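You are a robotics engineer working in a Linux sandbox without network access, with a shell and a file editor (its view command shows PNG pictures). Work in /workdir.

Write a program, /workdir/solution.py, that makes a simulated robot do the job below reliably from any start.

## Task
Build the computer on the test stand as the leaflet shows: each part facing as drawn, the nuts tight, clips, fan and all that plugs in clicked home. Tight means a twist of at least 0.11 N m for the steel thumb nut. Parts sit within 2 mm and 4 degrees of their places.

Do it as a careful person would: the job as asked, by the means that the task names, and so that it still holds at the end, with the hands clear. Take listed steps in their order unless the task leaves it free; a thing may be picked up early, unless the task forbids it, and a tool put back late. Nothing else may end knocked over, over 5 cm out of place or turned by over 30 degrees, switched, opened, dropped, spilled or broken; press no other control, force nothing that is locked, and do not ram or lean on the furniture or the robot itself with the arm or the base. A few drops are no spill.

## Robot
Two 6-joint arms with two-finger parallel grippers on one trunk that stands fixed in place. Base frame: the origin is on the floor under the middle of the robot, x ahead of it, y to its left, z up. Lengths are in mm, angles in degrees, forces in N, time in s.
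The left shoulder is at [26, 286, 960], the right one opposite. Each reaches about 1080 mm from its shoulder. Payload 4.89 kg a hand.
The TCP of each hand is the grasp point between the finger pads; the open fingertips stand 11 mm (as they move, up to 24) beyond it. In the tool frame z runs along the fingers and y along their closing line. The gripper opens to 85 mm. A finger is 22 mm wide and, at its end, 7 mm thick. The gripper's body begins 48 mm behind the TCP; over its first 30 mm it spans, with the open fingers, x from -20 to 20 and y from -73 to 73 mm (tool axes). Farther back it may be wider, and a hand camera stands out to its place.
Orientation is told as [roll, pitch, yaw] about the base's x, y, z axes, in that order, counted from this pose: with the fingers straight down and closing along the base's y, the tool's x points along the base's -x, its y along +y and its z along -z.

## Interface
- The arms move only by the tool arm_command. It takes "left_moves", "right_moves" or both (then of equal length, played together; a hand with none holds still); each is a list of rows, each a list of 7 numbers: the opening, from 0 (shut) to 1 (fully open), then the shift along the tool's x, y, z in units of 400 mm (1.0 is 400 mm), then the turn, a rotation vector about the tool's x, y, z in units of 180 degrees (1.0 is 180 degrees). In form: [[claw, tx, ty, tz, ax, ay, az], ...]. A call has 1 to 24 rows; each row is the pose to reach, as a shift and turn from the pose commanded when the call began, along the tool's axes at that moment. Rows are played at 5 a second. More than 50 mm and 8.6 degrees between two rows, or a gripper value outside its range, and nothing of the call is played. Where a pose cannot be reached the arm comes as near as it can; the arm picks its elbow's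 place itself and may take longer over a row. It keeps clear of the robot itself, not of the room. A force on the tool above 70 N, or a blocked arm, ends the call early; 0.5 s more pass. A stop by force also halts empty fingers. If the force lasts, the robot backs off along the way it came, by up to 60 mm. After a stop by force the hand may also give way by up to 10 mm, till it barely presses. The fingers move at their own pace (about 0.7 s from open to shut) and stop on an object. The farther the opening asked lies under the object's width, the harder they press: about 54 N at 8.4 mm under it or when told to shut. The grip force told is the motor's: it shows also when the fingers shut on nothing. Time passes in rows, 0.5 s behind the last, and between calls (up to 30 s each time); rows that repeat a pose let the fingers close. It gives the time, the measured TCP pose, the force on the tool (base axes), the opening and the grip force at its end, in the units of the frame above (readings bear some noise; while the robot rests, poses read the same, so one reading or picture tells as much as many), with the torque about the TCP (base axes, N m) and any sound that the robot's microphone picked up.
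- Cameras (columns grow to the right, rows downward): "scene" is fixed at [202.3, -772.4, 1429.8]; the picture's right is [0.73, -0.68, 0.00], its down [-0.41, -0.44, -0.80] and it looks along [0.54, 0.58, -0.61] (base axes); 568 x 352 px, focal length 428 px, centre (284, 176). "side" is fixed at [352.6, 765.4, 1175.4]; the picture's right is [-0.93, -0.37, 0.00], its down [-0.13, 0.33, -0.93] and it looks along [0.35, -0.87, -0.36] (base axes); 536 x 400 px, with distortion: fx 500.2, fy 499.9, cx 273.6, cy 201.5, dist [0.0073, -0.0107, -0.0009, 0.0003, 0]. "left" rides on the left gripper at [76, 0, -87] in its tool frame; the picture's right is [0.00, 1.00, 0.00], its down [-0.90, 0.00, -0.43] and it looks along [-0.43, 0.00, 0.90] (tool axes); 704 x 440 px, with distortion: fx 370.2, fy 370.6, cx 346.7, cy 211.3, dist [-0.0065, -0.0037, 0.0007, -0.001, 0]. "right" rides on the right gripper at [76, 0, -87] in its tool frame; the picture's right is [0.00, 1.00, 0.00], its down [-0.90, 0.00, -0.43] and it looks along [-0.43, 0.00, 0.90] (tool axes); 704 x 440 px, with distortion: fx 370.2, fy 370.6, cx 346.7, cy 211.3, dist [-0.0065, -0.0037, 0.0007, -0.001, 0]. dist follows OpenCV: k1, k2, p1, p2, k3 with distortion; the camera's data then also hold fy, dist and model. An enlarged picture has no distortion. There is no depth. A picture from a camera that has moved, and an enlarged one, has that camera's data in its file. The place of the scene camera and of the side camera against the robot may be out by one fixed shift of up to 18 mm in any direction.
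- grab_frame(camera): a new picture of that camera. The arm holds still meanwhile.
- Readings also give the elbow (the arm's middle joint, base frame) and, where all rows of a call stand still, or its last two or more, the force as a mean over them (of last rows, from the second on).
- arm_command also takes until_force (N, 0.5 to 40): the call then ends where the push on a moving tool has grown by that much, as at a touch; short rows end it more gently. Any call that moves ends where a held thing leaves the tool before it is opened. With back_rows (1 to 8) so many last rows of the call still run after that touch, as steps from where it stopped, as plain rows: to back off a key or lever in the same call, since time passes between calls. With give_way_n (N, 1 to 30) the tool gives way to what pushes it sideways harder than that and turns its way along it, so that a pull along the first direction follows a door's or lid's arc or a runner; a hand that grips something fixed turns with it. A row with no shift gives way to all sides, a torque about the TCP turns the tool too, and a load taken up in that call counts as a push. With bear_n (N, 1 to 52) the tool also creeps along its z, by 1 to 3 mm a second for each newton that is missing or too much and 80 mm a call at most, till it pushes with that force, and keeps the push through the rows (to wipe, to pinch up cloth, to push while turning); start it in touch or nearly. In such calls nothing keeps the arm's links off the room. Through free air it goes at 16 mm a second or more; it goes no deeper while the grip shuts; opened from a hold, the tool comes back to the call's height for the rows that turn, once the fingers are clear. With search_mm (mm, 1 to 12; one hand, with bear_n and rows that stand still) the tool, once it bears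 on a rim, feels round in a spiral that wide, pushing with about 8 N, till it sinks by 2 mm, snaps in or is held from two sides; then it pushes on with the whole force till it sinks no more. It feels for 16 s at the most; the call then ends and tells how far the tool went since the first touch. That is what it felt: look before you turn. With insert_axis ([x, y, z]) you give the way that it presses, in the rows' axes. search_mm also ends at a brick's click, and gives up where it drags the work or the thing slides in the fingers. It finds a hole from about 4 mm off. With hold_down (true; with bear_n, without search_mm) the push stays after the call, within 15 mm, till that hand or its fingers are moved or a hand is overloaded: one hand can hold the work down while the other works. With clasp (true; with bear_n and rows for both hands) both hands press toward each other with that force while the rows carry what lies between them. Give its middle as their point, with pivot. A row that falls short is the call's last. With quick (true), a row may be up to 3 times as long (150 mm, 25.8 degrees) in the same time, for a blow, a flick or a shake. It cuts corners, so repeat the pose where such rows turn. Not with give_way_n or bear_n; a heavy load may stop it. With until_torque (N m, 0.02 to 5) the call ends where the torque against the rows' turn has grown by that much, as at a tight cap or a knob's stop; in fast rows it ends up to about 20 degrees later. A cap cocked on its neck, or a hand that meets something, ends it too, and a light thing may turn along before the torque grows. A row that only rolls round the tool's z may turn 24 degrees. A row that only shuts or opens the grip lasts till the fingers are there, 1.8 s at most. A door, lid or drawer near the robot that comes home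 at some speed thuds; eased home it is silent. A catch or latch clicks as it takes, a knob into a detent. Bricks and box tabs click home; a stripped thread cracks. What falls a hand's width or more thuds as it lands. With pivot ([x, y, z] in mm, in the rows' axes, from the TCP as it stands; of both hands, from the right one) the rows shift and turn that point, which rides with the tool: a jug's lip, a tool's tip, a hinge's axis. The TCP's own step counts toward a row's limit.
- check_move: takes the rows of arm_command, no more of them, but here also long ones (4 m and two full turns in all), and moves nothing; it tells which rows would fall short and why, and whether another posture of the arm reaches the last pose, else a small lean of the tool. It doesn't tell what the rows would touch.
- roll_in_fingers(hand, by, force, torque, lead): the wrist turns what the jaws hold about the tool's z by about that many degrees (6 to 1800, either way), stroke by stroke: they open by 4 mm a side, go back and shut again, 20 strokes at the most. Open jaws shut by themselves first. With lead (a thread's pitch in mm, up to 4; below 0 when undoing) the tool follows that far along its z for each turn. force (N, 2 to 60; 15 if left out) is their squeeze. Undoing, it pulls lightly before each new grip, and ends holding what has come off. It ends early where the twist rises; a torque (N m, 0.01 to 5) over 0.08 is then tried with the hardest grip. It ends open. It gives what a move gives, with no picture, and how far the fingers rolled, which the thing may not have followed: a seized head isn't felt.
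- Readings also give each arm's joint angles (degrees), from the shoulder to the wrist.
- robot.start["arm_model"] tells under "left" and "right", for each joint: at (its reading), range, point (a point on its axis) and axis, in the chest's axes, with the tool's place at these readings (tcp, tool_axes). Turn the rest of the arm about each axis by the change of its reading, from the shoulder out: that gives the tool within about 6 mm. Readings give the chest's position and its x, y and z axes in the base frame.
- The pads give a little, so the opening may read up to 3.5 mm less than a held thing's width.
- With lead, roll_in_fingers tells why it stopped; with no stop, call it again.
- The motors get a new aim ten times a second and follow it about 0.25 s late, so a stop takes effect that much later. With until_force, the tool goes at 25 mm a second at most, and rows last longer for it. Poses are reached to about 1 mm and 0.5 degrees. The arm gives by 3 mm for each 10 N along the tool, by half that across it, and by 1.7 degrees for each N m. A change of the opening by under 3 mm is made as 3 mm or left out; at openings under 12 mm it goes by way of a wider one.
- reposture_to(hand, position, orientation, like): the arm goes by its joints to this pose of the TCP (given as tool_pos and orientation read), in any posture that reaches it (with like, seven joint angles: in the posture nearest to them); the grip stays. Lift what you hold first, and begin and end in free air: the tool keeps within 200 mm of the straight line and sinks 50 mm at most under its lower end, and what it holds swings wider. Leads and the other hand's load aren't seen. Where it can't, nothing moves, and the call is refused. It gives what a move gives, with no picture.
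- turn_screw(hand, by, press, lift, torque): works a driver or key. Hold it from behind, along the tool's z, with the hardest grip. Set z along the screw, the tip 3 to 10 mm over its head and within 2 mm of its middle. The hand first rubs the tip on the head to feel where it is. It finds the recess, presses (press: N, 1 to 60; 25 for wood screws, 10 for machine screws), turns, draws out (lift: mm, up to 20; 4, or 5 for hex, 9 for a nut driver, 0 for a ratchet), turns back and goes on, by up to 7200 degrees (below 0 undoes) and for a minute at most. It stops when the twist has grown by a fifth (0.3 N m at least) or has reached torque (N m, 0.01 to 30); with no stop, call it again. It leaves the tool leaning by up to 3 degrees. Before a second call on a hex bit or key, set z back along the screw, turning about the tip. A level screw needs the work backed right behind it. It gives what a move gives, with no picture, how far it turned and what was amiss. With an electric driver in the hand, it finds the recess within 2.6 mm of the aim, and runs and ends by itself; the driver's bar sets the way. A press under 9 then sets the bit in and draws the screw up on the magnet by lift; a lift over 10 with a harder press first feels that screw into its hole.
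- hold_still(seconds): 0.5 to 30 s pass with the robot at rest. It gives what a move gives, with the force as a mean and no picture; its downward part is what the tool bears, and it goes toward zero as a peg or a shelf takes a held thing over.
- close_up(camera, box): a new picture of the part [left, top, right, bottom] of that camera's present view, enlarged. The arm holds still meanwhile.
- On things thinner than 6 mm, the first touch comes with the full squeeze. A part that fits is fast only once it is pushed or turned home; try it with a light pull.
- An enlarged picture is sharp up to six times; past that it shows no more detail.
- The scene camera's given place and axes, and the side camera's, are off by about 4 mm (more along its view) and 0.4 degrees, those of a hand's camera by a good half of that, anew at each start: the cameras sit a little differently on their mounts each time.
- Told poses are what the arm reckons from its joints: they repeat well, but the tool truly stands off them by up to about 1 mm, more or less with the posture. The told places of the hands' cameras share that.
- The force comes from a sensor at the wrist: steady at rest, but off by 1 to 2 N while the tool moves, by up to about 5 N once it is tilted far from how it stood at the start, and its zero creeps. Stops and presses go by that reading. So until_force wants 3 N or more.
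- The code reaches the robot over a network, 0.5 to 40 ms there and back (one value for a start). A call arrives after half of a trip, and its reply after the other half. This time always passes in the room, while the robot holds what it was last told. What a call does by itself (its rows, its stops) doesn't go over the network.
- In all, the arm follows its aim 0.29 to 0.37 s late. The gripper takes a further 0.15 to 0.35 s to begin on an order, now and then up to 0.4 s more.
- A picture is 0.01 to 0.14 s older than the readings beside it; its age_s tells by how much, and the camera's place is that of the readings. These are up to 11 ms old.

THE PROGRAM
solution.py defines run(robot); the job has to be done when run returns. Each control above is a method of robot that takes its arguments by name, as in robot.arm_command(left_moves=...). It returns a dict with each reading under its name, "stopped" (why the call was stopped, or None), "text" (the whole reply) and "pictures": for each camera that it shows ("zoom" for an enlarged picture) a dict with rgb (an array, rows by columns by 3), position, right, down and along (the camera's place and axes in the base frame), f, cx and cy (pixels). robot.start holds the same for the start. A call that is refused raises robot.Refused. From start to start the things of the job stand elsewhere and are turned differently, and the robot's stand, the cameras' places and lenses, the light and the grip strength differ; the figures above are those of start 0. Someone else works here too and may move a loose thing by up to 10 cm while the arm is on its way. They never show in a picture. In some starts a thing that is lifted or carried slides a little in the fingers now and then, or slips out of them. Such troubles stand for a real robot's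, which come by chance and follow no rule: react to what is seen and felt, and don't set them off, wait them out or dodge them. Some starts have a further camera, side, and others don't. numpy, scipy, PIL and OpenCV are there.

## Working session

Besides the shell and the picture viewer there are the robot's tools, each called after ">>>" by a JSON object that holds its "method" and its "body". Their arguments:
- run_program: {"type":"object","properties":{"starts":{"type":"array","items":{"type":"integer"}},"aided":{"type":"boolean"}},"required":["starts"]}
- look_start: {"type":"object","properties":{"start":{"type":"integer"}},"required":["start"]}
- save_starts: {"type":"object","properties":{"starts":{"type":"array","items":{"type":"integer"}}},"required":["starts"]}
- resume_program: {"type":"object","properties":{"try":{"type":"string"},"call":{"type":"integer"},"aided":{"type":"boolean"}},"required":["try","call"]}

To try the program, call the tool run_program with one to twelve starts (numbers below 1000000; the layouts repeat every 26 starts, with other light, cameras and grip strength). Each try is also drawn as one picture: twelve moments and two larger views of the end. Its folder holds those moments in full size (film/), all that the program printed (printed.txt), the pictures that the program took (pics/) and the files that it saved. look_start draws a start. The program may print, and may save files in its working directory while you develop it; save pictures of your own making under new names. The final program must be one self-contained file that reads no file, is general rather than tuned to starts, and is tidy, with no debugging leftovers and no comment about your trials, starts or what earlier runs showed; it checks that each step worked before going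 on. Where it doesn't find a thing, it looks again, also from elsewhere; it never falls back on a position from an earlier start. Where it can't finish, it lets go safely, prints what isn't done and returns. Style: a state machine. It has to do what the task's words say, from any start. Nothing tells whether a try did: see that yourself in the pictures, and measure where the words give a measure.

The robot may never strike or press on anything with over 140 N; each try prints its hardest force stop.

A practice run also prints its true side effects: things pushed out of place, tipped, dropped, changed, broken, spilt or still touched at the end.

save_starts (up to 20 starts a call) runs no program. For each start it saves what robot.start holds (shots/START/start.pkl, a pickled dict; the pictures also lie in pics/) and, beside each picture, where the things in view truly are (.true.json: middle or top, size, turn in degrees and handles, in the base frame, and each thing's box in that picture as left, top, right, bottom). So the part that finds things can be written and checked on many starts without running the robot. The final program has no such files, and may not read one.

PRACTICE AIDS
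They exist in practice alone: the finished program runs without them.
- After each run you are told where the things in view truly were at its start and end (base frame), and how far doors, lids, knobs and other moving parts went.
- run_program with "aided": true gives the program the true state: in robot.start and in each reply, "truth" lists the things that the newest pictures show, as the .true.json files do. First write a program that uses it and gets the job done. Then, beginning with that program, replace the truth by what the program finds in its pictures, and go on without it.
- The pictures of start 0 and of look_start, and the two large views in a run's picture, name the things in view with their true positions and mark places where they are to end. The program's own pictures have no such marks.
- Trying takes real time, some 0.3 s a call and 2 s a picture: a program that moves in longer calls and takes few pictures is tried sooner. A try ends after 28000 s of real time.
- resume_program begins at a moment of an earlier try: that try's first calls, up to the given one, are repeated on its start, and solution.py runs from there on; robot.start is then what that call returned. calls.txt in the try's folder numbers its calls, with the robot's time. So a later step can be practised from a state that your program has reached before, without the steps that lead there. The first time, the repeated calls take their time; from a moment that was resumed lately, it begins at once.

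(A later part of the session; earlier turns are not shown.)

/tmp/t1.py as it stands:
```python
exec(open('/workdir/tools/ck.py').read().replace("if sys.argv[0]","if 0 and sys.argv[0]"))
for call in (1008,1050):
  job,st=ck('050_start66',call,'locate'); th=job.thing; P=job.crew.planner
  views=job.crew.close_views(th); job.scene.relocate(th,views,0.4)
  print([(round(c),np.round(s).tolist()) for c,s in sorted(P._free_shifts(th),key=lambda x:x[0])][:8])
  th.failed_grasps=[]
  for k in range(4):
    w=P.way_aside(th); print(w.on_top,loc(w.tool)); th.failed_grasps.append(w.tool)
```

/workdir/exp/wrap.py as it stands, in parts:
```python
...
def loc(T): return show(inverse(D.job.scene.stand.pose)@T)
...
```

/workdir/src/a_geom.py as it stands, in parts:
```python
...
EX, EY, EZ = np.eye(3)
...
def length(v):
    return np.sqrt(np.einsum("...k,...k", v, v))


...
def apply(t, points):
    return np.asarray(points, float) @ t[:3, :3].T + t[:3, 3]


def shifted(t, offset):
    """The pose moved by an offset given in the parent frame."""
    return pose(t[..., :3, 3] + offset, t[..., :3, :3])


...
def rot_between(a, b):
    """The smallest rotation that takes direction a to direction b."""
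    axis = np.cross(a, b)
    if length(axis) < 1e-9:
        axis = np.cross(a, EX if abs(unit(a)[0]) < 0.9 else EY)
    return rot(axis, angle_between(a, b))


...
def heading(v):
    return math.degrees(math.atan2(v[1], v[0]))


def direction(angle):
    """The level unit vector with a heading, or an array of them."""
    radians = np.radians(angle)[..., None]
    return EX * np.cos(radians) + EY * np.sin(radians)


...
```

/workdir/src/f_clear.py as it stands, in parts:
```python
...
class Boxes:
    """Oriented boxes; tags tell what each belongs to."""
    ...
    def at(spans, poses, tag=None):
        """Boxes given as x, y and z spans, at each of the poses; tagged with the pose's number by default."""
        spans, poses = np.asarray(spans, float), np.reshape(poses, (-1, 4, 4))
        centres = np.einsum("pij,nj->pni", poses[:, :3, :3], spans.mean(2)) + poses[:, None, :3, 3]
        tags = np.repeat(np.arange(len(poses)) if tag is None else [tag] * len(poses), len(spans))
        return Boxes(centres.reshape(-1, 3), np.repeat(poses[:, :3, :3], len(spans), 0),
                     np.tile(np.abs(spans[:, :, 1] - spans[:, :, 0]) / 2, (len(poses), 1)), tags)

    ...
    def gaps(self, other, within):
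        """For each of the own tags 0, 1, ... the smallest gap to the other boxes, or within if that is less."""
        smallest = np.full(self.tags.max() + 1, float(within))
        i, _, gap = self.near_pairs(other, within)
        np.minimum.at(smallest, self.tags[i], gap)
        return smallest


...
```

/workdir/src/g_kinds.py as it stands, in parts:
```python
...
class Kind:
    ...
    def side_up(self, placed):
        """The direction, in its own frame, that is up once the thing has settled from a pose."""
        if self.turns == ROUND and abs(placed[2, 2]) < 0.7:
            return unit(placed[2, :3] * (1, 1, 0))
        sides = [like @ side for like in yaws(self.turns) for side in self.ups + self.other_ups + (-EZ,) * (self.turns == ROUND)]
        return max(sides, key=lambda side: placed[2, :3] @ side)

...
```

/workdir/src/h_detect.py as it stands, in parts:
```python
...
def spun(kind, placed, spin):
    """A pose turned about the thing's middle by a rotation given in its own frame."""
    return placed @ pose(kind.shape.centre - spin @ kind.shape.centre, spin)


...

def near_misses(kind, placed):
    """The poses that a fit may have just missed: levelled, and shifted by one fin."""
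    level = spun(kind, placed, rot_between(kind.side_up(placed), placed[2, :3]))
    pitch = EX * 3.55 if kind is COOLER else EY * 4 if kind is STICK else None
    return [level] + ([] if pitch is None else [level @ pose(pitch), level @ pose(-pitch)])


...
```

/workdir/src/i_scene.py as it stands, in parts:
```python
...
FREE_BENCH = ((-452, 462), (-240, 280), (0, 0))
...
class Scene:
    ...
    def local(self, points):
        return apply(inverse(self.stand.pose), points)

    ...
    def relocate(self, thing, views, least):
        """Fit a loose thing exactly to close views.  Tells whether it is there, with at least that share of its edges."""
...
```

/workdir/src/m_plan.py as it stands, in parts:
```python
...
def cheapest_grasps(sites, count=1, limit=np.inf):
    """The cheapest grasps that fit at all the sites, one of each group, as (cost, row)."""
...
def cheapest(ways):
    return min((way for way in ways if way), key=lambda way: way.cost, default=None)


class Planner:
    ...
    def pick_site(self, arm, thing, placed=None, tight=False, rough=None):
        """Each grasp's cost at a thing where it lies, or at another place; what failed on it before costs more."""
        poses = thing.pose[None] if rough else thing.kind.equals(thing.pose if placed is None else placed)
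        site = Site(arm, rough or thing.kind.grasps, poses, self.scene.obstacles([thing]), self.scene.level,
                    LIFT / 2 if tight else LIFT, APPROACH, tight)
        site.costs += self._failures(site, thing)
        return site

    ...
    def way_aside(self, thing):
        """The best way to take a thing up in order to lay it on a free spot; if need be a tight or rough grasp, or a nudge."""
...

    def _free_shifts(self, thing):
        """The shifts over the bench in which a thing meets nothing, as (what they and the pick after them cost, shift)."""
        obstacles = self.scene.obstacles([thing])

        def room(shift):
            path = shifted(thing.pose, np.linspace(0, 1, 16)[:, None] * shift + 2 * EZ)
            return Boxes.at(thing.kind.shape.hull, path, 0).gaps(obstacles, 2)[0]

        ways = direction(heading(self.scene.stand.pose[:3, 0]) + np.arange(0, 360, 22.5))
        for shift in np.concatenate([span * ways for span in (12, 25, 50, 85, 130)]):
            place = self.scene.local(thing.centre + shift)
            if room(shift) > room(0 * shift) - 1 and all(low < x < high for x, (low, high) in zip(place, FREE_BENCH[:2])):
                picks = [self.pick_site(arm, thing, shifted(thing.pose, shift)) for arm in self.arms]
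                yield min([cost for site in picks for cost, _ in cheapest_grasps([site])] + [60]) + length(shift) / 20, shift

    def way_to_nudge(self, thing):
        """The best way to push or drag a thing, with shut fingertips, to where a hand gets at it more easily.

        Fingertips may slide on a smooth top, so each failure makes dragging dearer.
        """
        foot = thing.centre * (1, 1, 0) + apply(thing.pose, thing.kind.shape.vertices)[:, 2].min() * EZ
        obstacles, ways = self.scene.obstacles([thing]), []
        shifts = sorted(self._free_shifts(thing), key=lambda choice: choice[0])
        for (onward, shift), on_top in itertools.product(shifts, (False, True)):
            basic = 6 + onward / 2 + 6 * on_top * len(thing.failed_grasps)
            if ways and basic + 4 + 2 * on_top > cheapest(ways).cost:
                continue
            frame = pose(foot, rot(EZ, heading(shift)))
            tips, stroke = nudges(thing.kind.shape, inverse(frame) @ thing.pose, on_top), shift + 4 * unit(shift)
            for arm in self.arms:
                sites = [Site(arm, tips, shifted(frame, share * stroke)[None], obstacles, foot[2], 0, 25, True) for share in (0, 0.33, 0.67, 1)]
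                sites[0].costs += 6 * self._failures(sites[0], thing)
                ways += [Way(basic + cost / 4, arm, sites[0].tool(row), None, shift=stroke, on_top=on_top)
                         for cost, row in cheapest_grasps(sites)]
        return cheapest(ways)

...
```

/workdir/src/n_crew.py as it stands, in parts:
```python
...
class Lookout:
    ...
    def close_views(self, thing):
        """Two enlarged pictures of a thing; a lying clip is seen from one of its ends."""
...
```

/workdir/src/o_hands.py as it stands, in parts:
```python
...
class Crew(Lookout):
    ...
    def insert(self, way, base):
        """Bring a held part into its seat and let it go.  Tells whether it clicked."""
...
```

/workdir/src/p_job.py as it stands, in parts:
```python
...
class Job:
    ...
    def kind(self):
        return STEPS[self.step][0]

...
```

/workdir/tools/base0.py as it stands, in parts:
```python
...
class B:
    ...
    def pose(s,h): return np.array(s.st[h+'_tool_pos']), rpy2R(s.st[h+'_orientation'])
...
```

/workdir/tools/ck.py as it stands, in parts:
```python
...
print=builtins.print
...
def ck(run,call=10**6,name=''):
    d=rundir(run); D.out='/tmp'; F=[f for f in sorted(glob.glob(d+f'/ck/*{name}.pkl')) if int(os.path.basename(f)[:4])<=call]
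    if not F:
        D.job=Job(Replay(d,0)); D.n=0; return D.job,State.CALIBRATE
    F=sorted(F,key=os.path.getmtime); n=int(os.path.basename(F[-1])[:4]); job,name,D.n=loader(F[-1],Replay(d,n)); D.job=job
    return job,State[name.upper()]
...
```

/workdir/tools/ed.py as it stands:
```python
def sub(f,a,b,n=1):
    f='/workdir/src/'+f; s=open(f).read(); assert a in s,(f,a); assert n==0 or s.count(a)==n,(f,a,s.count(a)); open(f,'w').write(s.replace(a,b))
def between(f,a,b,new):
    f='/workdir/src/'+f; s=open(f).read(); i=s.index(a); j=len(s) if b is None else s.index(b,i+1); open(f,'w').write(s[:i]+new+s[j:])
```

```bash
cd /workdir && export OMP_NUM_THREADS=1 && cat > /tmp/e.py <<'E'
import sys; sys.path.insert(0,'tools'); from ed import *
between('m_plan.py','''    def _free_shifts(self, thing):''','''    def way_to_nudge(self, thing):''','''    def _free_shifts(self, thing):
        """The shifts over the bench in which a thing meets nothing, as (what they and the pick after them cost, shift).

        Where the bench is free under it, the thing will lie flat afterwards.
        """
        shape, obstacles, flat = thing.kind.shape, self.scene.obstacles([thing]), levelled(thing.kind, thing.pose)
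        flat = shifted(flat, (self.scene.level - apply(flat, shape.vertices)[:, 2].min()) * EZ)

        def room(placed, shifts):
            return Boxes.at(shape.hull, shifted(placed, shifts + 2 * EZ), 0).gaps(obstacles, 2)[0]

        ways = direction(heading(self.scene.stand.pose[:3, 0]) + np.arange(0, 360, 22.5))
        for shift in np.concatenate([span * ways for span in (12, 25, 50, 85, 130)]):
            inside = all(low < x < high for x, (low, high) in zip(self.scene.local(thing.centre + shift), FREE_BENCH[:2]))
            if inside and room(thing.pose, np.outer(np.linspace(0, 1, 16), shift)) > room(thing.pose, 0) - 1:
                placed = shifted(flat if room(flat, shift) > 0 else thing.pose, shift)
                picks = [self.pick_site(arm, thing, placed) for arm in self.arms]
                yield min([cost for site in picks for cost, _ in cheapest_grasps([site])] + [60]) + length(shift) / 20, shift

''')
sub('m_plan.py','''            if ways and basic + 4 + 2 * on_top > cheapest(ways).cost:''','''            if (on_top and length(shift) > 100) or (ways and basic + 4 + 2 * on_top > cheapest(ways).cost):''')
sub('h_detect.py','''def near_misses(kind, placed):
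    """The poses that a fit may have just missed: levelled, and shifted by one fin."""
    level = spun(kind, placed, rot_between(kind.side_up(placed), placed[2, :3]))
''','''def levelled(kind, placed):
    """A pose turned about the thing's middle till it lies flat."""
    return spun(kind, placed, rot_between(kind.side_up(placed), placed[2, :3]))


def near_misses(kind, placed):
    """The poses that a fit may have just missed: levelled, and shifted by one fin."""
    level = levelled(kind, placed)
''')
E
python /tmp/e.py; grep -n "def between" -A8 tools/ed.py; python /tmp/t1.py 2>&1 | cut -c1-200; cat > /tmp/t2.py <<'E'
exec(open('/workdir/tools/ck.py').read().replace("if sys.argv[0]","if 0 and sys.argv[0]"))
for run,call in (('050_start82',144),('049_start56',141),('049_start56',1032)):
  job,st=ck(run,call,'locate'); th=job.thing; P=job.crew.planner; P.pressed=False
  views=job.crew.close_views(th); job.scene.relocate(th,views,0.4)
  th.failed_grasps=[]
  for k in range(3):
    w=P.way_aside(th); print(w.on_top,loc(w.tool)); th.failed_grasps.append(w.tool)
E
python /tmp/t2.py | cut -c1-200
```

```text
3:def between(f,a,b,new):
4-    f='/workdir/src/'+f; s=open(f).read(); i=s.index(a); j=len(s) if b is None else s.index(b,i+1); open(f,'w').write(s[:i]+new+s[j:])
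[1012]   relocate memory module True 0.77 [146.9   0.4  -0.3][  1.6 -72.1  -1.5] moved [-0.2 -0.1 -1.5] err 
[(61, [-0.0, -12.0, -0.0]), (61, [5.0, -11.0, 0.0]), (61, [8.0, -8.0, 0.0]), (61, [11.0, -5.0, 0.0]), (61, [12.0, -0.0, 0.0]), (61, [-12.0, 0.0, 0.0]), (61, [-11.0, -5.0, -0.0]), (61, [-8.0, -8.0, -0.
[1012]   way_to_nudge r42/t0 shift [ -0. -16.  -0.] 0.8s
[1012]   way_aside r42/t0 shift [ -0. -16.  -0.] 1.0s
True [132.2   0.4  35.8][-180.    0.  -90.]
[1012]   way_to_nudge r48/t12 shift [ -0. -16.  -0.] 0.9s
[1012]   way_aside r48/t12 shift [ -0. -16.  -0.] 1.1s
True [133.3  -0.3  38.2][-173.9   10.4    0.6]
[1012]   way_to_nudge r54/t12 shift [ -0. -16.  -0.] 1.0s
[1012]   way_aside r54/t12 shift [ -0. -16.  -0.] 1.2s
True [133.3  -0.3  38.2][ 173.9  -10.4 -179.4]
[1012]   way_to_nudge r60/t0 shift [ 11.3 -11.3   0. ] 1.2s
[1012]   way_aside r60/t0 shift [ 11.3 -11.3   0. ] 1.4s
True [132.2   0.4  35.8][180.   0.  45.]
[1054]   relocate memory module True 0.70 [156.8  -0.5   2.8][-179.7  -89.2 -179.8] moved [-0.1  0.1 -0.2] err 
[(21, [-130.0, 0.0, 0.0]), (61, [12.0, -0.0, 0.0]), (61, [-12.0, 0.0, 0.0]), (61, [25.0, -0.0, 0.0]), (61, [-25.0, 0.0, 0.0]), (62, [50.0, -0.0, 0.0]), (62, [-50.0, 0.0, 0.0]), (64, [-85.0, 0.0, 0.0])
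[1054]   way_to_nudge r33/t0 shift [-134.    0.    0.] 0.1s
[1054]   way_aside r33/t0 shift [-134.    0.    0.] 0.3s
False [141.3  80.7  23.7][180.   0. 180.]
[1054]   way_to_nudge r33/t0 shift [-134.    0.    0.] 0.2s
[1054]   way_aside r33/t0 shift [-134.    0.    0.] 0.3s
False [141.3  80.7  23.7][180.   0.  -0.]
[1054]   way_to_nudge r34/t0 shift [-134.    0.    0.] 0.2s
[1054]   way_aside r34/t0 shift [-134.    0.    0.] 0.4s
False [141.3  84.2  23.7][180.   0. -60.]
[1054]   way_to_nudge r34/t0 shift [-134.    0.    0.] 0.2s
[1054]   way_aside r34/t0 shift [-134.    0.    0.] 0.4s
False [141.3  84.2  23.7][-180.    0. -120.]
[148]   relocate power module True 0.69 [120.8  85.7  12.8][177.9 -75.3  -0.8] moved [-0.3  1.3 -1.1] err 
[148]   way_to_nudge r15/t0 shift [-29.  -0.  -0.] 0.3s
[148]   way_aside r15/t0 shift [-29.  -0.  -0.] 1.4s
True [139.2  84.7  39.7][-180.    0. -120.]
[148]   way_to_nudge r21/t0 shift [-29.  -0.  -0.] 0.4s
[148]   way_aside r21/t0 shift [-29.  -0.  -0.] 1.0s
True [139.2  84.7  39.7][180.   0.  -0.]
[148]   way_to_nudge r27/t0 shift [-29.  -0.  -0.] 0.5s
[148]   way_aside r27/t0 shift [-29.  -0.  -0.] 1.0s
True [139.2  84.7  39.7][180.   0. 150.]
[145]   relocate power module True 0.63 [120.4  85.5  13. ][178.5 -75.   -1.2] moved [ 0.6  1.5 -0.3] err 
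[145]   way_to_nudge r15/t0 shift [-29.   0.   0.] 0.3s
[145]   way_aside r15/t0 shift [-29.   0.   0.] 0.9s
True [138.7  84.6  39.8][ 180.    0. -120.]
[145]   way_to_nudge r21/t0 shift [-29.   0.   0.] 0.4s
[145]   way_aside r21/t0 shift [-29.   0.   0.] 1.0s
True [138.7  84.6  39.8][180.   0.   0.]
[145]   way_to_nudge r27/t0 shift [-29.   0.   0.] 0.5s
[145]   way_aside r27/t0 shift [-29.   0.   0.] 1.0s
True [138.7  84.6  39.8][180.   0. 120.]
[1024]   relocate cooler clip True 0.97 [-408.7 -244.4    6.1][ 88.6 -77.8 145.4] moved [-0.7  0.3  0.6] err 
[1024]   way_aside l8/t0/w13 in part [-20.3   0.   16.5][-0. 90.  0.] 0.3s
False [-399.1 -231.1   26.5][-180.     0.3 -126. ]
[1024]   way_aside l8/t0/w13 in part [-20.3  -0.   16.5][180. -90.   0.] 0.1s
False [-399.1 -231.1   26.5][180.   -0.3  54. ]
[1024]   way_aside l9/t10/w13 in part [-21.4   0.   28.4][180.  80. 180.] 0.1s
False [-392.1 -221.5   27.7][-180.    -9.7 -126. ]
```

```bash
cd /workdir; cat cfg.py; ls; wc -l src/*.py; cat tools/build.py; ls runs | tail -15
```

```text
stop_step=99
cfg.py
exp
old
pics
runs
shots
solution.py
src
start0
tools
v
   136 src/a_geom.py
    76 src/b_kin.py
   140 src/c_solid.py
   236 src/d_models.py
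   313 src/e_fit.py
    85 src/f_clear.py
   245 src/g_kinds.py
   256 src/h_detect.py
   326 src/i_scene.py
   184 src/j_arm.py
   105 src/k_travel.py
    31 src/l_calib.py
   411 src/m_plan.py
   162 src/n_crew.py
   359 src/o_hands.py
   295 src/p_job.py
  3360 total
"""build.py [extra files...]: concatenates src/*.py (+ extras) into solution.py"""
import sys,glob,re
s=''.join(open(f).read() for f in sorted(glob.glob('/workdir/src/*.py')))
s=re.sub(r'\bP\((-?[\d.]+)\)',r'\1',s)
for f in sys.argv[1:]: s+='\n\n'+open(f).read()
compile(s,'solution.py','exec'); open('/workdir/solution.py','w').write(s); print(s.count('\n'),'lines')
049_start61
049_start62
049_start63
049_start64
049_start65
050_start66
050_start67
050_start68
050_start69
050_start71
050_start76
050_start81
050_start82
050_start83
050_start85
```

```bash
cd /workdir; export OMP_NUM_THREADS=1; cat exp/wrap.py; cat src/p_job.py
```

```text
import pickle,time,re,sys,os,traceback,io,resource,builtins
import warnings; warnings.simplefilter('ignore')
np.set_printoptions(suppress=True,linewidth=200,precision=1)
class D: log=None; n=0; t=0; shots=0; job=None; truth=[]; out='.'; stop_step=99; stop_call=10**9; draw=True
KINDS={k.name:k for k in PARTS+FIXTURES+[STAND,PEDESTAL,LEAFLET]}
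def L(*a): builtins.print(f'[{D.n}]',*a,file=D.log or sys.stdout,flush=True)
def print(*a): L('>>',*a)
def eul(T): return np.round(Rotation.from_matrix(T[:3,:3]).as_euler('xyz',degrees=True),1)
def show(T): return f'{np.round(T[:3,3],1)}{eul(T)}'
def loc(T): return show(inverse(D.job.scene.stand.pose)@T)
class Halt(BaseException): pass
class Rec:
    def __init__(s,robot): s.r=robot; s.start=robot.start; s.Refused=robot.Refused; s.f=open('replies.pkl','wb'); s.k=0
    def __getattr__(s,name):
        f=getattr(s.r,name)
        def call(**k):
            try: rep=f(**k)
            except s.Refused as e: L('REFUSED',name,e); pickle.dump((-1,name,str(e)),s.f); raise
            D.n+=1; D.t=rep.get('t',D.t); D.truth=rep.get('truth',D.truth)
            r=dict(rep,pictures={c:dict(p,rgb=cv2.imencode('.png',p['rgb'],[16,1])[1]) for c,p in rep['pictures'].items()} if name=='close_up' else {})
            pickle.dump((D.n,name,r),s.f); s.f.flush()
            if s.f.tell()>3e7: s.k+=1; s.f.close(); s.f=open(f'replies_{s.k:03d}.pkl','wb')
            if rep.get('stopped') and not ('until_force' in k or 'until_torque' in k) or rep.get('stopped') and 'asked' not in rep['stopped']: L('STOP',rep['stopped'][:200])
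            for l in rep['text'].splitlines():
                if not re.match(r't:|left_|right_|chest|stopped|truth|picture|zoom|(left|right) joints|[\d.]+ times',l): L('TXT',l[:160])
            if 'pictures' in rep and name!='close_up' and rep['pictures']: L('extra pictures',list(rep['pictures']))
            return rep
        return call
def overlay(view,bodies,gamma=0.75):
    im=(255*np.clip((view.rgb*view.gain)[:,:,::-1]/255.,0,1)**gamma).astype(np.uint8)
    for k,(sh,T) in enumerate(bodies):
        s=EdgeSamples(sh,T,view,0.3,[b for j,b in enumerate(bodies) if j!=k],budget=1000)
        if not s.count: continue
        for p,g in zip(s.pixels,s.agreement(1.5)):
            x,y=int(round(p[0])),int(round(p[1]))
            if 0<=y<im.shape[0] and 0<=x<im.shape[1]: im[y,x]=(0,255,0) if g>0.25 else (0,0,255)
    return im
def shot(tag,views,bodies=()):
    if not D.draw: return
    os.makedirs(D.out+'/o',exist_ok=True); D.shots+=1
    cv2.imwrite(f'{D.out}/o/{D.n:04d}_{D.shots%100:02d}_{tag.replace(" ","_")}.jpg',np.hstack([cv2.resize(overlay(v,list(bodies)),(704,440)) for v in views]),[1,88])
def hook(cls,name,after=None,before=None):
    raw=cls.__dict__[name] if isinstance(cls,type) else cls[name]; static=isinstance(raw,staticmethod); f=raw.__func__ if static else raw
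    def g(*a,**k):
        x=before(*a,**k) if before else None
        r=f(*a,**k)
        if after: after(r,x,*a,**k)
        return r
    if isinstance(cls,type): setattr(cls,name,staticmethod(g) if static else g)
    else: cls[name]=g
def wtxt(w): return 'NONE' if w is None else f"{w.arm.name[0]}{w.cost:.0f}/t{angle_between(w.tool[:3,2],-EZ):.0f}"+(f"/w{w.grasp.width:.0f}{'R'*(not w.grasp.exact)} in part {show(inverse(w.grasp.hold))}" if w.grasp else f' shift {w.shift}')
def true_err(thing):
    c=[t for t in D.truth if thing.kind.name.split()[-1] in t['name'] and 'centre' in t]
    t=min(c,key=lambda t:length(thing.centre-t['centre']),default=None)
    return f"{np.round(thing.centre-t['centre'],1)} tilt {t.get('tilt')}" if c else ''
def a_reloc(r,x,sc,thing,views,*a):
    L('  relocate',thing.kind.name,r,f'{thing.score:.2f}',loc(thing.pose),'moved',np.round(thing.centre-x,1),'err',true_err(thing)); shot('loc_'+thing.kind.name,views,[thing.body])
hook(Scene,"relocate",a_reloc,lambda sc,t,v,*a:t.centre)
def a_disc(r,x,sc,sights,kinds,*a):
    L('  discovered',[(t.kind.name,round(float(t.score),2),np.round(sc.local(t.centre)).astype(int).tolist()) for t in sc.things if t not in x],'missing',[k.name for k in PARTS if sc.missing(k)])
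    if len(sights)<4 and sights: shot('search',[s[0] for s in sights],[t.body for t in sc.things if t not in x])
hook(Scene,'discover',a_disc,lambda sc,*a:list(sc.things))
hook(Scene,'fit_leaflet',lambda r,x,sc,v:L('  stand',show(sc.stand.pose),'leaflet',loc(sc.leaflet.pose)))
hook(globals(),'calibrate',lambda r,x,arm,p,s,*a:L('  calib',arm.name,len(s),show(inverse(arm.told_mount)@arm.mount),'stand',show(r),'gain',np.round(arm.gain*100)))
def a_held(r,x,tool,grasp,views,others):
    L('  held',len(views),f'{r[0]:.2f}','change in tool',np.r_[(inverse(tool)@r[1])[:3,3]-grasp.hold[:3,3]],rot_vector(inverse(tool)@r[1]@inverse(grasp.hold))); shot('held_'+grasp.thing.kind.name,views,[(grasp.thing.kind.shape,r[1])]+list(others))
hook(Crew,'_fit_held',a_held)
hook(Lookout,'register',lambda r,x,c,view,base,point,held=():L('  register',np.round(apply(r,point)-point,1),rot_vector(r)))
hook(Lookout,'observe',lambda r,x,c,arm,*a,**k:r or L('  NO VIEW',arm.name))
def b_bear(p,*a): D.bear=p.goal
def a_bear(r,x,p,*a): D.bear=None; r is None or L('  seek',r)
hook(Push,'bear',a_bear,b_bear); hook(Push,'seek',a_bear,b_bear); D.bear=None
def a_play(r,x,arm,poses,openings=None,**k):
    if D.bear is not None:
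        if len(poses)>2: L('    ','seek' if k else 'at',arm.pose[:3,3]-D.bear[:3,3],rot_vector(arm.pose@inverse(D.bear)),'F',arm.force,'STOPPED'*bool(r))
    elif 'until_force' in k: L('  feel',k,bool(r),arm.pose[:3,3]-poses[-1][:3,3],'F',arm.force)
    if 'until_torque' in k: D.strokes=getattr(D,'strokes',0)+1
    if 'until_torque' in k and (r or k['until_torque']>.2): L('  stroke',D.strokes,k,bool(r),'short',round(float(distance(arm.pose,poses[-1])[1])),'op',arm.opening); D.strokes=0
hook(Arm,'play',a_play)
hook(Arm,'grips',lambda r,x,arm,w,*a:r and w==15 or L('  grips',r,arm.opening,round(w,1)))
hook(Arm,'settle',lambda r,x,arm,g:L('  settle',arm.pose[:3,3]-g[:3,3],rot_vector(arm.pose@inverse(g))))
hook(Arm,'look',lambda r,x,arm,*a:setattr(D,'view',r))
def a_seat(r,x,c,thing,base,arm=None): L('  seat error',np.round(r,1)); shot('seat_'+thing.kind.name,[D.view],[thing.body,base.body])
hook(Crew,'seat_error',a_seat)
def b_close(c,arm,tool,*a):
    w=D.job.way; L('  pregrasp',np.round(tool[:3,3]-w.tool[:3,3],1),'open',round(arm.asked,1)); shot('pre_'+w.grasp.thing.kind.name,[D.view],[(w.grasp.thing.kind.shape,tool@w.grasp.hold)])
hook(Crew,'_close_in',None,b_close)
for _n in('way_to_seat','way_aside','way_to_nudge','way_to_turn','way_over','way_to_press'): hook(Planner,_n,lambda r,x,*a,_n=_n,**k:(r or _n!='way_to_turn') and L('  '+_n,wtxt(r),f'{time.process_time()-x:.1f}s'),lambda *a,**k:time.process_time())
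hook(Planner,'strokes',lambda r,x,p,arm,nut:L('  strokes',arm.name,round(r[0],1),r[2],'tilt',round(float(angle_between(r[1][:3,2],-EZ)))))
class Pk(pickle.Pickler):
    def persistent_id(s,o):
        if isinstance(o,Kind): return 'K'+o.name
        if o is D.job.robot: return 'R'
        if isinstance(o,type) and o.__module__==Job.__module__: return 'C'+o.__name__
    def reducer_override(s,o):
        if type(o).__module__==Job.__module__ and not isinstance(o,type) and hasattr(o,'__dict__') and type(o).__name__!='function': return object.__new__,(type(o),),o.__dict__
        return NotImplemented
def loader(f,robot):
    class U(pickle.Unpickler):
        def persistent_load(s,p): return robot if p=='R' else KINDS[p[1:]] if p[0]=='K' else globals()[p[1:]]
    return U(open(f,'rb')).load()
def b_state(name):
    def b(job):
        D.job=job; L(name.upper(),job.thing.kind.name if job.thing else '',f'step {job.step} t={D.t:.0f} cpu={time.process_time():.0f}',wtxt(job.way) if name in('insert','put_down') else '')
        if name in('choose','carry','tighten','locate') and D.out=='.':
            os.makedirs('ck',exist_ok=True); Pk(open(f'ck/{D.n:04d}_{name}.pkl','wb')).dump((job,name,D.n))
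        if job.step>=D.stop_step or D.n>=D.stop_call: raise Halt()
    return b
for _s in State:
    if _s is not State.DONE: hook(Job,_s.name.lower(),None,b_state(_s.name.lower()))
def run(robot):
    D.log=open('log.txt','w'); t0=time.time(); cfg={}
    if os.path.exists('/workdir/cfg.py'): exec(open('/workdir/cfg.py').read(),cfg)
    D.stop_step=cfg.get('stop_step',99); robot=Rec(robot)
    if cfg.get('steps'):
        sig=lambda st:np.r_[st['left_tool_pos'],st['pictures']['scene']['position']]
        lay=cfg.get('layout') if robot.start['t']>0 else min(cfg['steps'],key=lambda k:np.abs(sig(pickle.load(open(f'/workdir/shots/{k}/start.pkl','rb')))-sig(robot.start)).sum())
        if cfg['steps'][lay]: STEPS[:]=[STEPS[k] for k in cfg['steps'][lay]]
        L('layout',lay,[k.name for k,_ in STEPS]); D.lay=lay
    if cfg.get('pre'): exec(open('/workdir/exp/'+cfg['pre']).read(),globals())
    try:
        if cfg.get('resume') and robot.start['t']>0:
            job,name,D.n=loader('/workdir/runs/'+cfg['resume'],robot); D.job=job
            if cfg.get('exp'): exec(open('/workdir/exp/'+cfg['exp']).read(),globals())
            job.run(State[name.upper()])
        else:
            pickle.dump(robot.start,open('start.pkl','wb')); D.job=Job(robot); D.job.run()
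    except Halt: pass
    except Exception: L(traceback.format_exc()); builtins.print(traceback.format_exc()[-500:])
    builtins.print(f'step {D.job.step} calls {D.n} t {D.t:.0f} real {time.time()-t0:.0f} cpu {time.process_time():.0f} mem {resource.getrusage(0).ru_maxrss//1024}')


# ----------------------------------------------------------------------------
# The job, as a state machine.
# ----------------------------------------------------------------------------

MOST_SETBACKS = 24
MOST_INSERTIONS = 3

# Ever wider searches of the whole bench: the views' tilt and turn, and the shift of their places.
SEARCHES = [(22, 60, 50), (22, -60, -50), (38, 0, 75)]
# Pairs of views of the place where a thing was lost: their tilt, their turn to either side, and their range.
LOOKS = [(18, 70, 290), (36, 30, 230), (30, 125, 230)]


class State(enum.Enum):
    CALIBRATE = enum.auto()
    SURVEY = enum.auto()
    CHOOSE = enum.auto()
    SEARCH = enum.auto()
    LOCATE = enum.auto()
    NUDGE = enum.auto()
    PICK = enum.auto()
    CARRY = enum.auto()
    PASS_OVER = enum.auto()
    PUT_DOWN = enum.auto()
    INSERT = enum.auto()
    PRESS = enum.auto()
    TIGHTEN = enum.auto()
    CHECK = enum.auto()
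    RECOVER = enum.auto()
    FINISH = enum.auto()
    DONE = enum.auto()


class Job:
    """Goes through the leaflet's steps.  Each state is the method of its name and gives the next state."""

    def __init__(self, robot):
        self.robot = robot
        self.arms = [Arm(robot, "left"), Arm(robot, "right")]
        self.crew = self.scene = None
        self.step = 0
        self.thing = self.way = None
        self.hints = []
        self.aside = self.clicked = self.unseated = False
        self.setbacks = self.searches = self.insertions = self.presses = 0

    def run(self, state=State.CALIBRATE):
        while state is not State.DONE:
            try:
                state = getattr(self, state.name.lower())()
            except (Trouble, self.robot.Refused) as trouble:
                print(f"{state.name.lower()}: {trouble}")
                self.setbacks += 1
                state = State.DONE if state is State.FINISH else State.FINISH if self.setbacks > MOST_SETBACKS else State.RECOVER

    @property
    def kind(self):
        return STEPS[self.step][0]

    @property
    def base(self):
        """What the present step's part goes onto."""
        return self.scene.stand if self.kind is BOARD else self.scene.of_kind(BOARD)[0]

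    @property
    def seat(self):
        return self.base.pose @ STEPS[self.step][1]

    @property
    def hint(self):
        """The next look that is due for a missing thing, as (kind, place, look)."""
        return next((hint for hint in self.hints if self.scene.missing(hint[0])), None)

    def _hint_at(self, kind, place, looks):
        self.hints[:0] = [(kind, (*place[:2], self.scene.level + 6), look) for look in LOOKS[:looks]]

    def _found_again(self, thing):
        """Whether a close look confirms a thing; the longer the search, the less is asked.  Failed grasps raise doubts."""
        doubts = len(thing.failed_grasps) - 2
        spent = doubts >= 0 and thing.score < SURE + 0.03 * doubts
        return not spent and self.crew.locate(thing, CRISP - 0.06 * self.searches)

    def _lose(self, thing, fall=None):
        """Forget a thing that is not where it seemed to be, or that fell at some place, and look for it round there."""
        self.scene.things.remove(thing)
        if fall is None:
            self.scene.false_sightings.append((thing.kind, thing.centre))
            self._hint_at(thing.kind, thing.centre, len(LOOKS) if thing.score >= SURE else int(len(self.scene.false_sightings) < 5))
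        else:
            self._hint_at(thing.kind, fall, len(LOOKS))
        self.thing = None
        return State.CHOOSE

    def _enters_seat(self, sideways, height, turn):
        """Whether the part stands in its seat so that a push may take it home."""
        return sideways < 2.5 and turn < 10 and height < self.kind.entry

    def _unseat(self):
        """Take the part that failed in its seat for a loose thing again."""
        self.thing.seat, self.thing.exact, self.presses, self.unseated = None, False, 0, True
        raise Trouble(f"the {self.kind.name} is not in its seat")

    def calibrate(self):
        stand = look_for_stand(self.arms, vec(-40, -5, 30) + 12 * (self.setbacks % 3 - 1) * bool(self.setbacks))
        if stand is None:
            raise Trouble("the test stand is not in sight")
        self.scene = Scene(stand)
        crew = Crew(self.arms, self.scene)
        crew.calibrate_cameras()
        self.crew = crew
        return State.SURVEY

    def survey(self):
        middle = self.scene.stand.pose[:3, 3] + 10 * EZ
        sights = self.crew.survey(0, 0, 0) + self.crew.sweep([middle], 30, 0, 255)
        self.scene.discover(sights, [BOARD] + FIXTURES + PARTS[1:])
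        self.scene.discover(sights, PARTS, True)
        self.scene.find_pedestal(sights)
        return State.CHOOSE

    def choose(self):
        """Pick the thing to deal with: all parts have to be known, and the seat free, before the mainboard covers the stand."""
        if self.step == len(STEPS) or self.setbacks > MOST_SETBACKS:
            return State.FINISH
        loose = [thing for thing in self.scene.things if thing.loose]
        wanted = PARTS if self.kind is BOARD and self.searches < 2 else [self.kind]
        parts = [thing for thing in loose if thing.kind is self.kind]
        doubtful = [thing for thing in loose if thing.score < SURE and not thing.exact and thing.kind in wanted]
        if doubtful:
            self.thing = doubtful[0]
            return State.CHOOSE if self._found_again(self.thing) else self._lose(self.thing)
        if self.hint or not parts or (wanted is PARTS and any(self.scene.missing(kind) for kind in PARTS)):
            return State.SEARCH
        part = min(parts, key=lambda thing: length(thing.centre - self.seat[:3, 3])
                   + 200 * (len(thing.failed_grasps) + thing.stuck + (thing.score < SURE)))
        low, high = self.kind.shape.low - 14, self.kind.shape.high + 14
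        floor = self.base.pose[2, 3] - self.seat[2, 3]
        room = Boxes.at([((low[0], high[0]), (low[1], high[1]), (floor + 1, high[2] + 40))], self.seat)
        self.thing = (self.scene.loose_in(room, part) + [part])[0]
        self.aside = self.thing is not part
        return State.LOCATE

    def search(self):
        """Look for missing things: round the last hint, else over the whole bench from ever new sides."""
        lost = None
        if self.hint:
            lost, place, (tilt, turn, range_mm) = self.hints.pop(self.hints.index(self.hint))
            sights = [sight for side in (turn, -turn) for sight in self.crew.sweep([vec(*place)], tilt, side, range_mm)]
        elif self.searches < len(SEARCHES):
            sights = self.crew.survey(*SEARCHES[self.searches])
            self.searches += 1
            self.scene.false_sightings.clear()
        else:
            print(f"no {self.kind.name} was found")
            return State.FINISH
        self.scene.discover(sights, FIXTURES + PARTS, True, lost)
        return State.CHOOSE

    def locate(self):
        """Find the chosen thing exactly, and a way to take it up; what lies on it or too near goes aside first."""
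        thing, planner = self.thing, self.crew.planner
        planner.pressed = self.setbacks >= 8
        if not self._found_again(thing):
            self.setbacks += thing.score >= SURE
            return self._lose(thing)
        lies_in_seat = thing.kind is self.kind and self._enters_seat(*self.kind.offset(thing.pose, self.seat))
        if lies_in_seat and not (self.unseated or self.kind.clicks or self.kind is NUT):
            thing.pose = thing.seat = self.seat
            self.way, self.clicked = None, False
            return State.CHECK
        cover = self.scene.lying_on(thing)
        if not cover:
            self.way = None if self.aside else planner.way_to_turn(thing) or planner.way_to_seat(thing, self.seat)
            self.way = self.way or planner.way_aside(thing)
            if self.way:
                return State.PICK if self.way.grasp else State.NUDGE
            thing.stuck = True
        self.setbacks += 1
        self.thing, self.aside = cover or self.scene.nearest_loose(thing), True
        if not self.thing or self.setbacks > MOST_SETBACKS:
            raise Trouble(f"no hand gets at the {thing.kind.name}")
        return State.LOCATE

    def nudge(self):
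        self.setbacks += 1
        self.crew.nudge(self.way, self.thing)
        self.scene.unstick()
        return State.CHOOSE

    def pick(self):
        self.crew.pick(self.way)
        self.insertions, self.unseated, self.hints = 0, False, []
        return State.CARRY

    def carry(self):
        """Decide where the held thing goes: into its seat, to the other hand, or down on the bench."""
        arm, planner = self.crew.holder, self.crew.planner
        if self.aside or self.insertions >= MOST_INSERTIONS:
            self.way = planner.way_down(arm, arm.grasp, self.thing.pose, None if self.aside else self.seat)
        else:
            self.way = planner.way_on(arm, self.seat)
        if not self.way:
            raise Trouble(f"there is no free spot for the {self.thing.kind.name}")
        return State.INSERT if self.way.seats else State.PUT_DOWN if self.way.arm is arm else State.PASS_OVER

    def pass_over(self):
        self.insertions += 1
        self.crew.pass_over(self.way)
        self.insertions -= 1
        return State.CARRY

    def put_down(self):
        self.crew.put_down(self.way)
        self.setbacks += not self.aside
        self.scene.unstick()
        return State.CHOOSE

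    def insert(self):
        self.insertions += 1
        if self.kind is BOARD:
            self._hint_at(REST, self.thing.centre, 1)
        self.clicked = self.crew.insert(self.way, self.base)
        self.thing.pose = self.thing.seat = self.seat
        return State.TIGHTEN if self.kind is NUT else State.CHECK

    def press(self):
        self.presses += 1
        self.clicked = self.crew.press(self.thing, self.base)
        self.way = None
        return State.CHECK

    def tighten(self):
        self.presses += 1
        self.way = self.crew.tighten(self.thing, self.base)
        self.clicked = True
        return State.CHECK

    def check(self):
        """See that the part sits in its seat, from where the hand is and, in doubt, from two sides."""
        needs_click = (self.kind.clicks or self.kind is NUT) and not self.clicked
        for arm in (self.way.arm, None) if self.way else (None,):
            sideways, height, turn = self.crew.seat_error(self.thing, self.base, arm)
            home = sideways < 1.6 and height < (2.5 if self.clicked and self.kind.clicks else 1.2) and turn < 3
            if home:
                break
        if home and (not needs_click or (self.presses >= 2 and height < 0.5 and self.kind is not NUT)):
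            print(f"{self.kind.name} fitted")
            self.step += 1
            self.thing = None
            self.setbacks = self.searches = self.presses = 0
            self.scene.unstick()
            self.scene.false_sightings.clear()
            return State.CHOOSE
        latched_askew = self.kind.clicks and self.clicked and height < 1
        if self._enters_seat(sideways, height, turn) and not latched_askew and self.presses < (6 if self.kind is NUT else 3):
            return State.TIGHTEN if self.kind is NUT else State.PRESS
        return self._unseat()

    def recover(self):
        """Get the hands clear and find out what they hold."""
        if not self.crew:
            return State.CALIBRATE
        for arm in sorted(self.arms, key=lambda arm: bool(arm.grasp)):
            arm.aim = arm.pose
            if arm.grasp:
                arm.draw_back(EZ, 10 + arm.grasp.thing.kind.entry)
            elif arm.asked < FULL_OPENING:
                arm.let_go(min(max(arm.asked, arm.opening + 6), FULL_OPENING))
        arm = self.crew.holder
        if arm and self.crew.still_holds(arm):
            return State.CARRY
        if arm:
            place, arm.grasp = apply(arm.held_pose, self.thing.kind.shape.centre), None
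            return self._lose(self.thing, place)
        if self.thing and self.thing.seat is not None:
            self.way, self.clicked = None, self.clicked and self.kind is not NUT
            return State.CHECK
        return State.CHOOSE if len(self.scene.things) > 2 else State.SURVEY

    def finish(self):
        """Lay down what is still held, take the hands clear and tell what is not done."""
        if self.step < len(STEPS):
            print("not done: " + ", ".join(kind.name for kind, _ in STEPS[self.step:]))
        arm = self.crew and self.crew.holder
        if arm:
            self.crew.lay_off(arm)
        for arm in self.arms if self.crew else ():
            self.crew.park(arm)
        return State.DONE


def run(robot):
    Job(robot).run()
```

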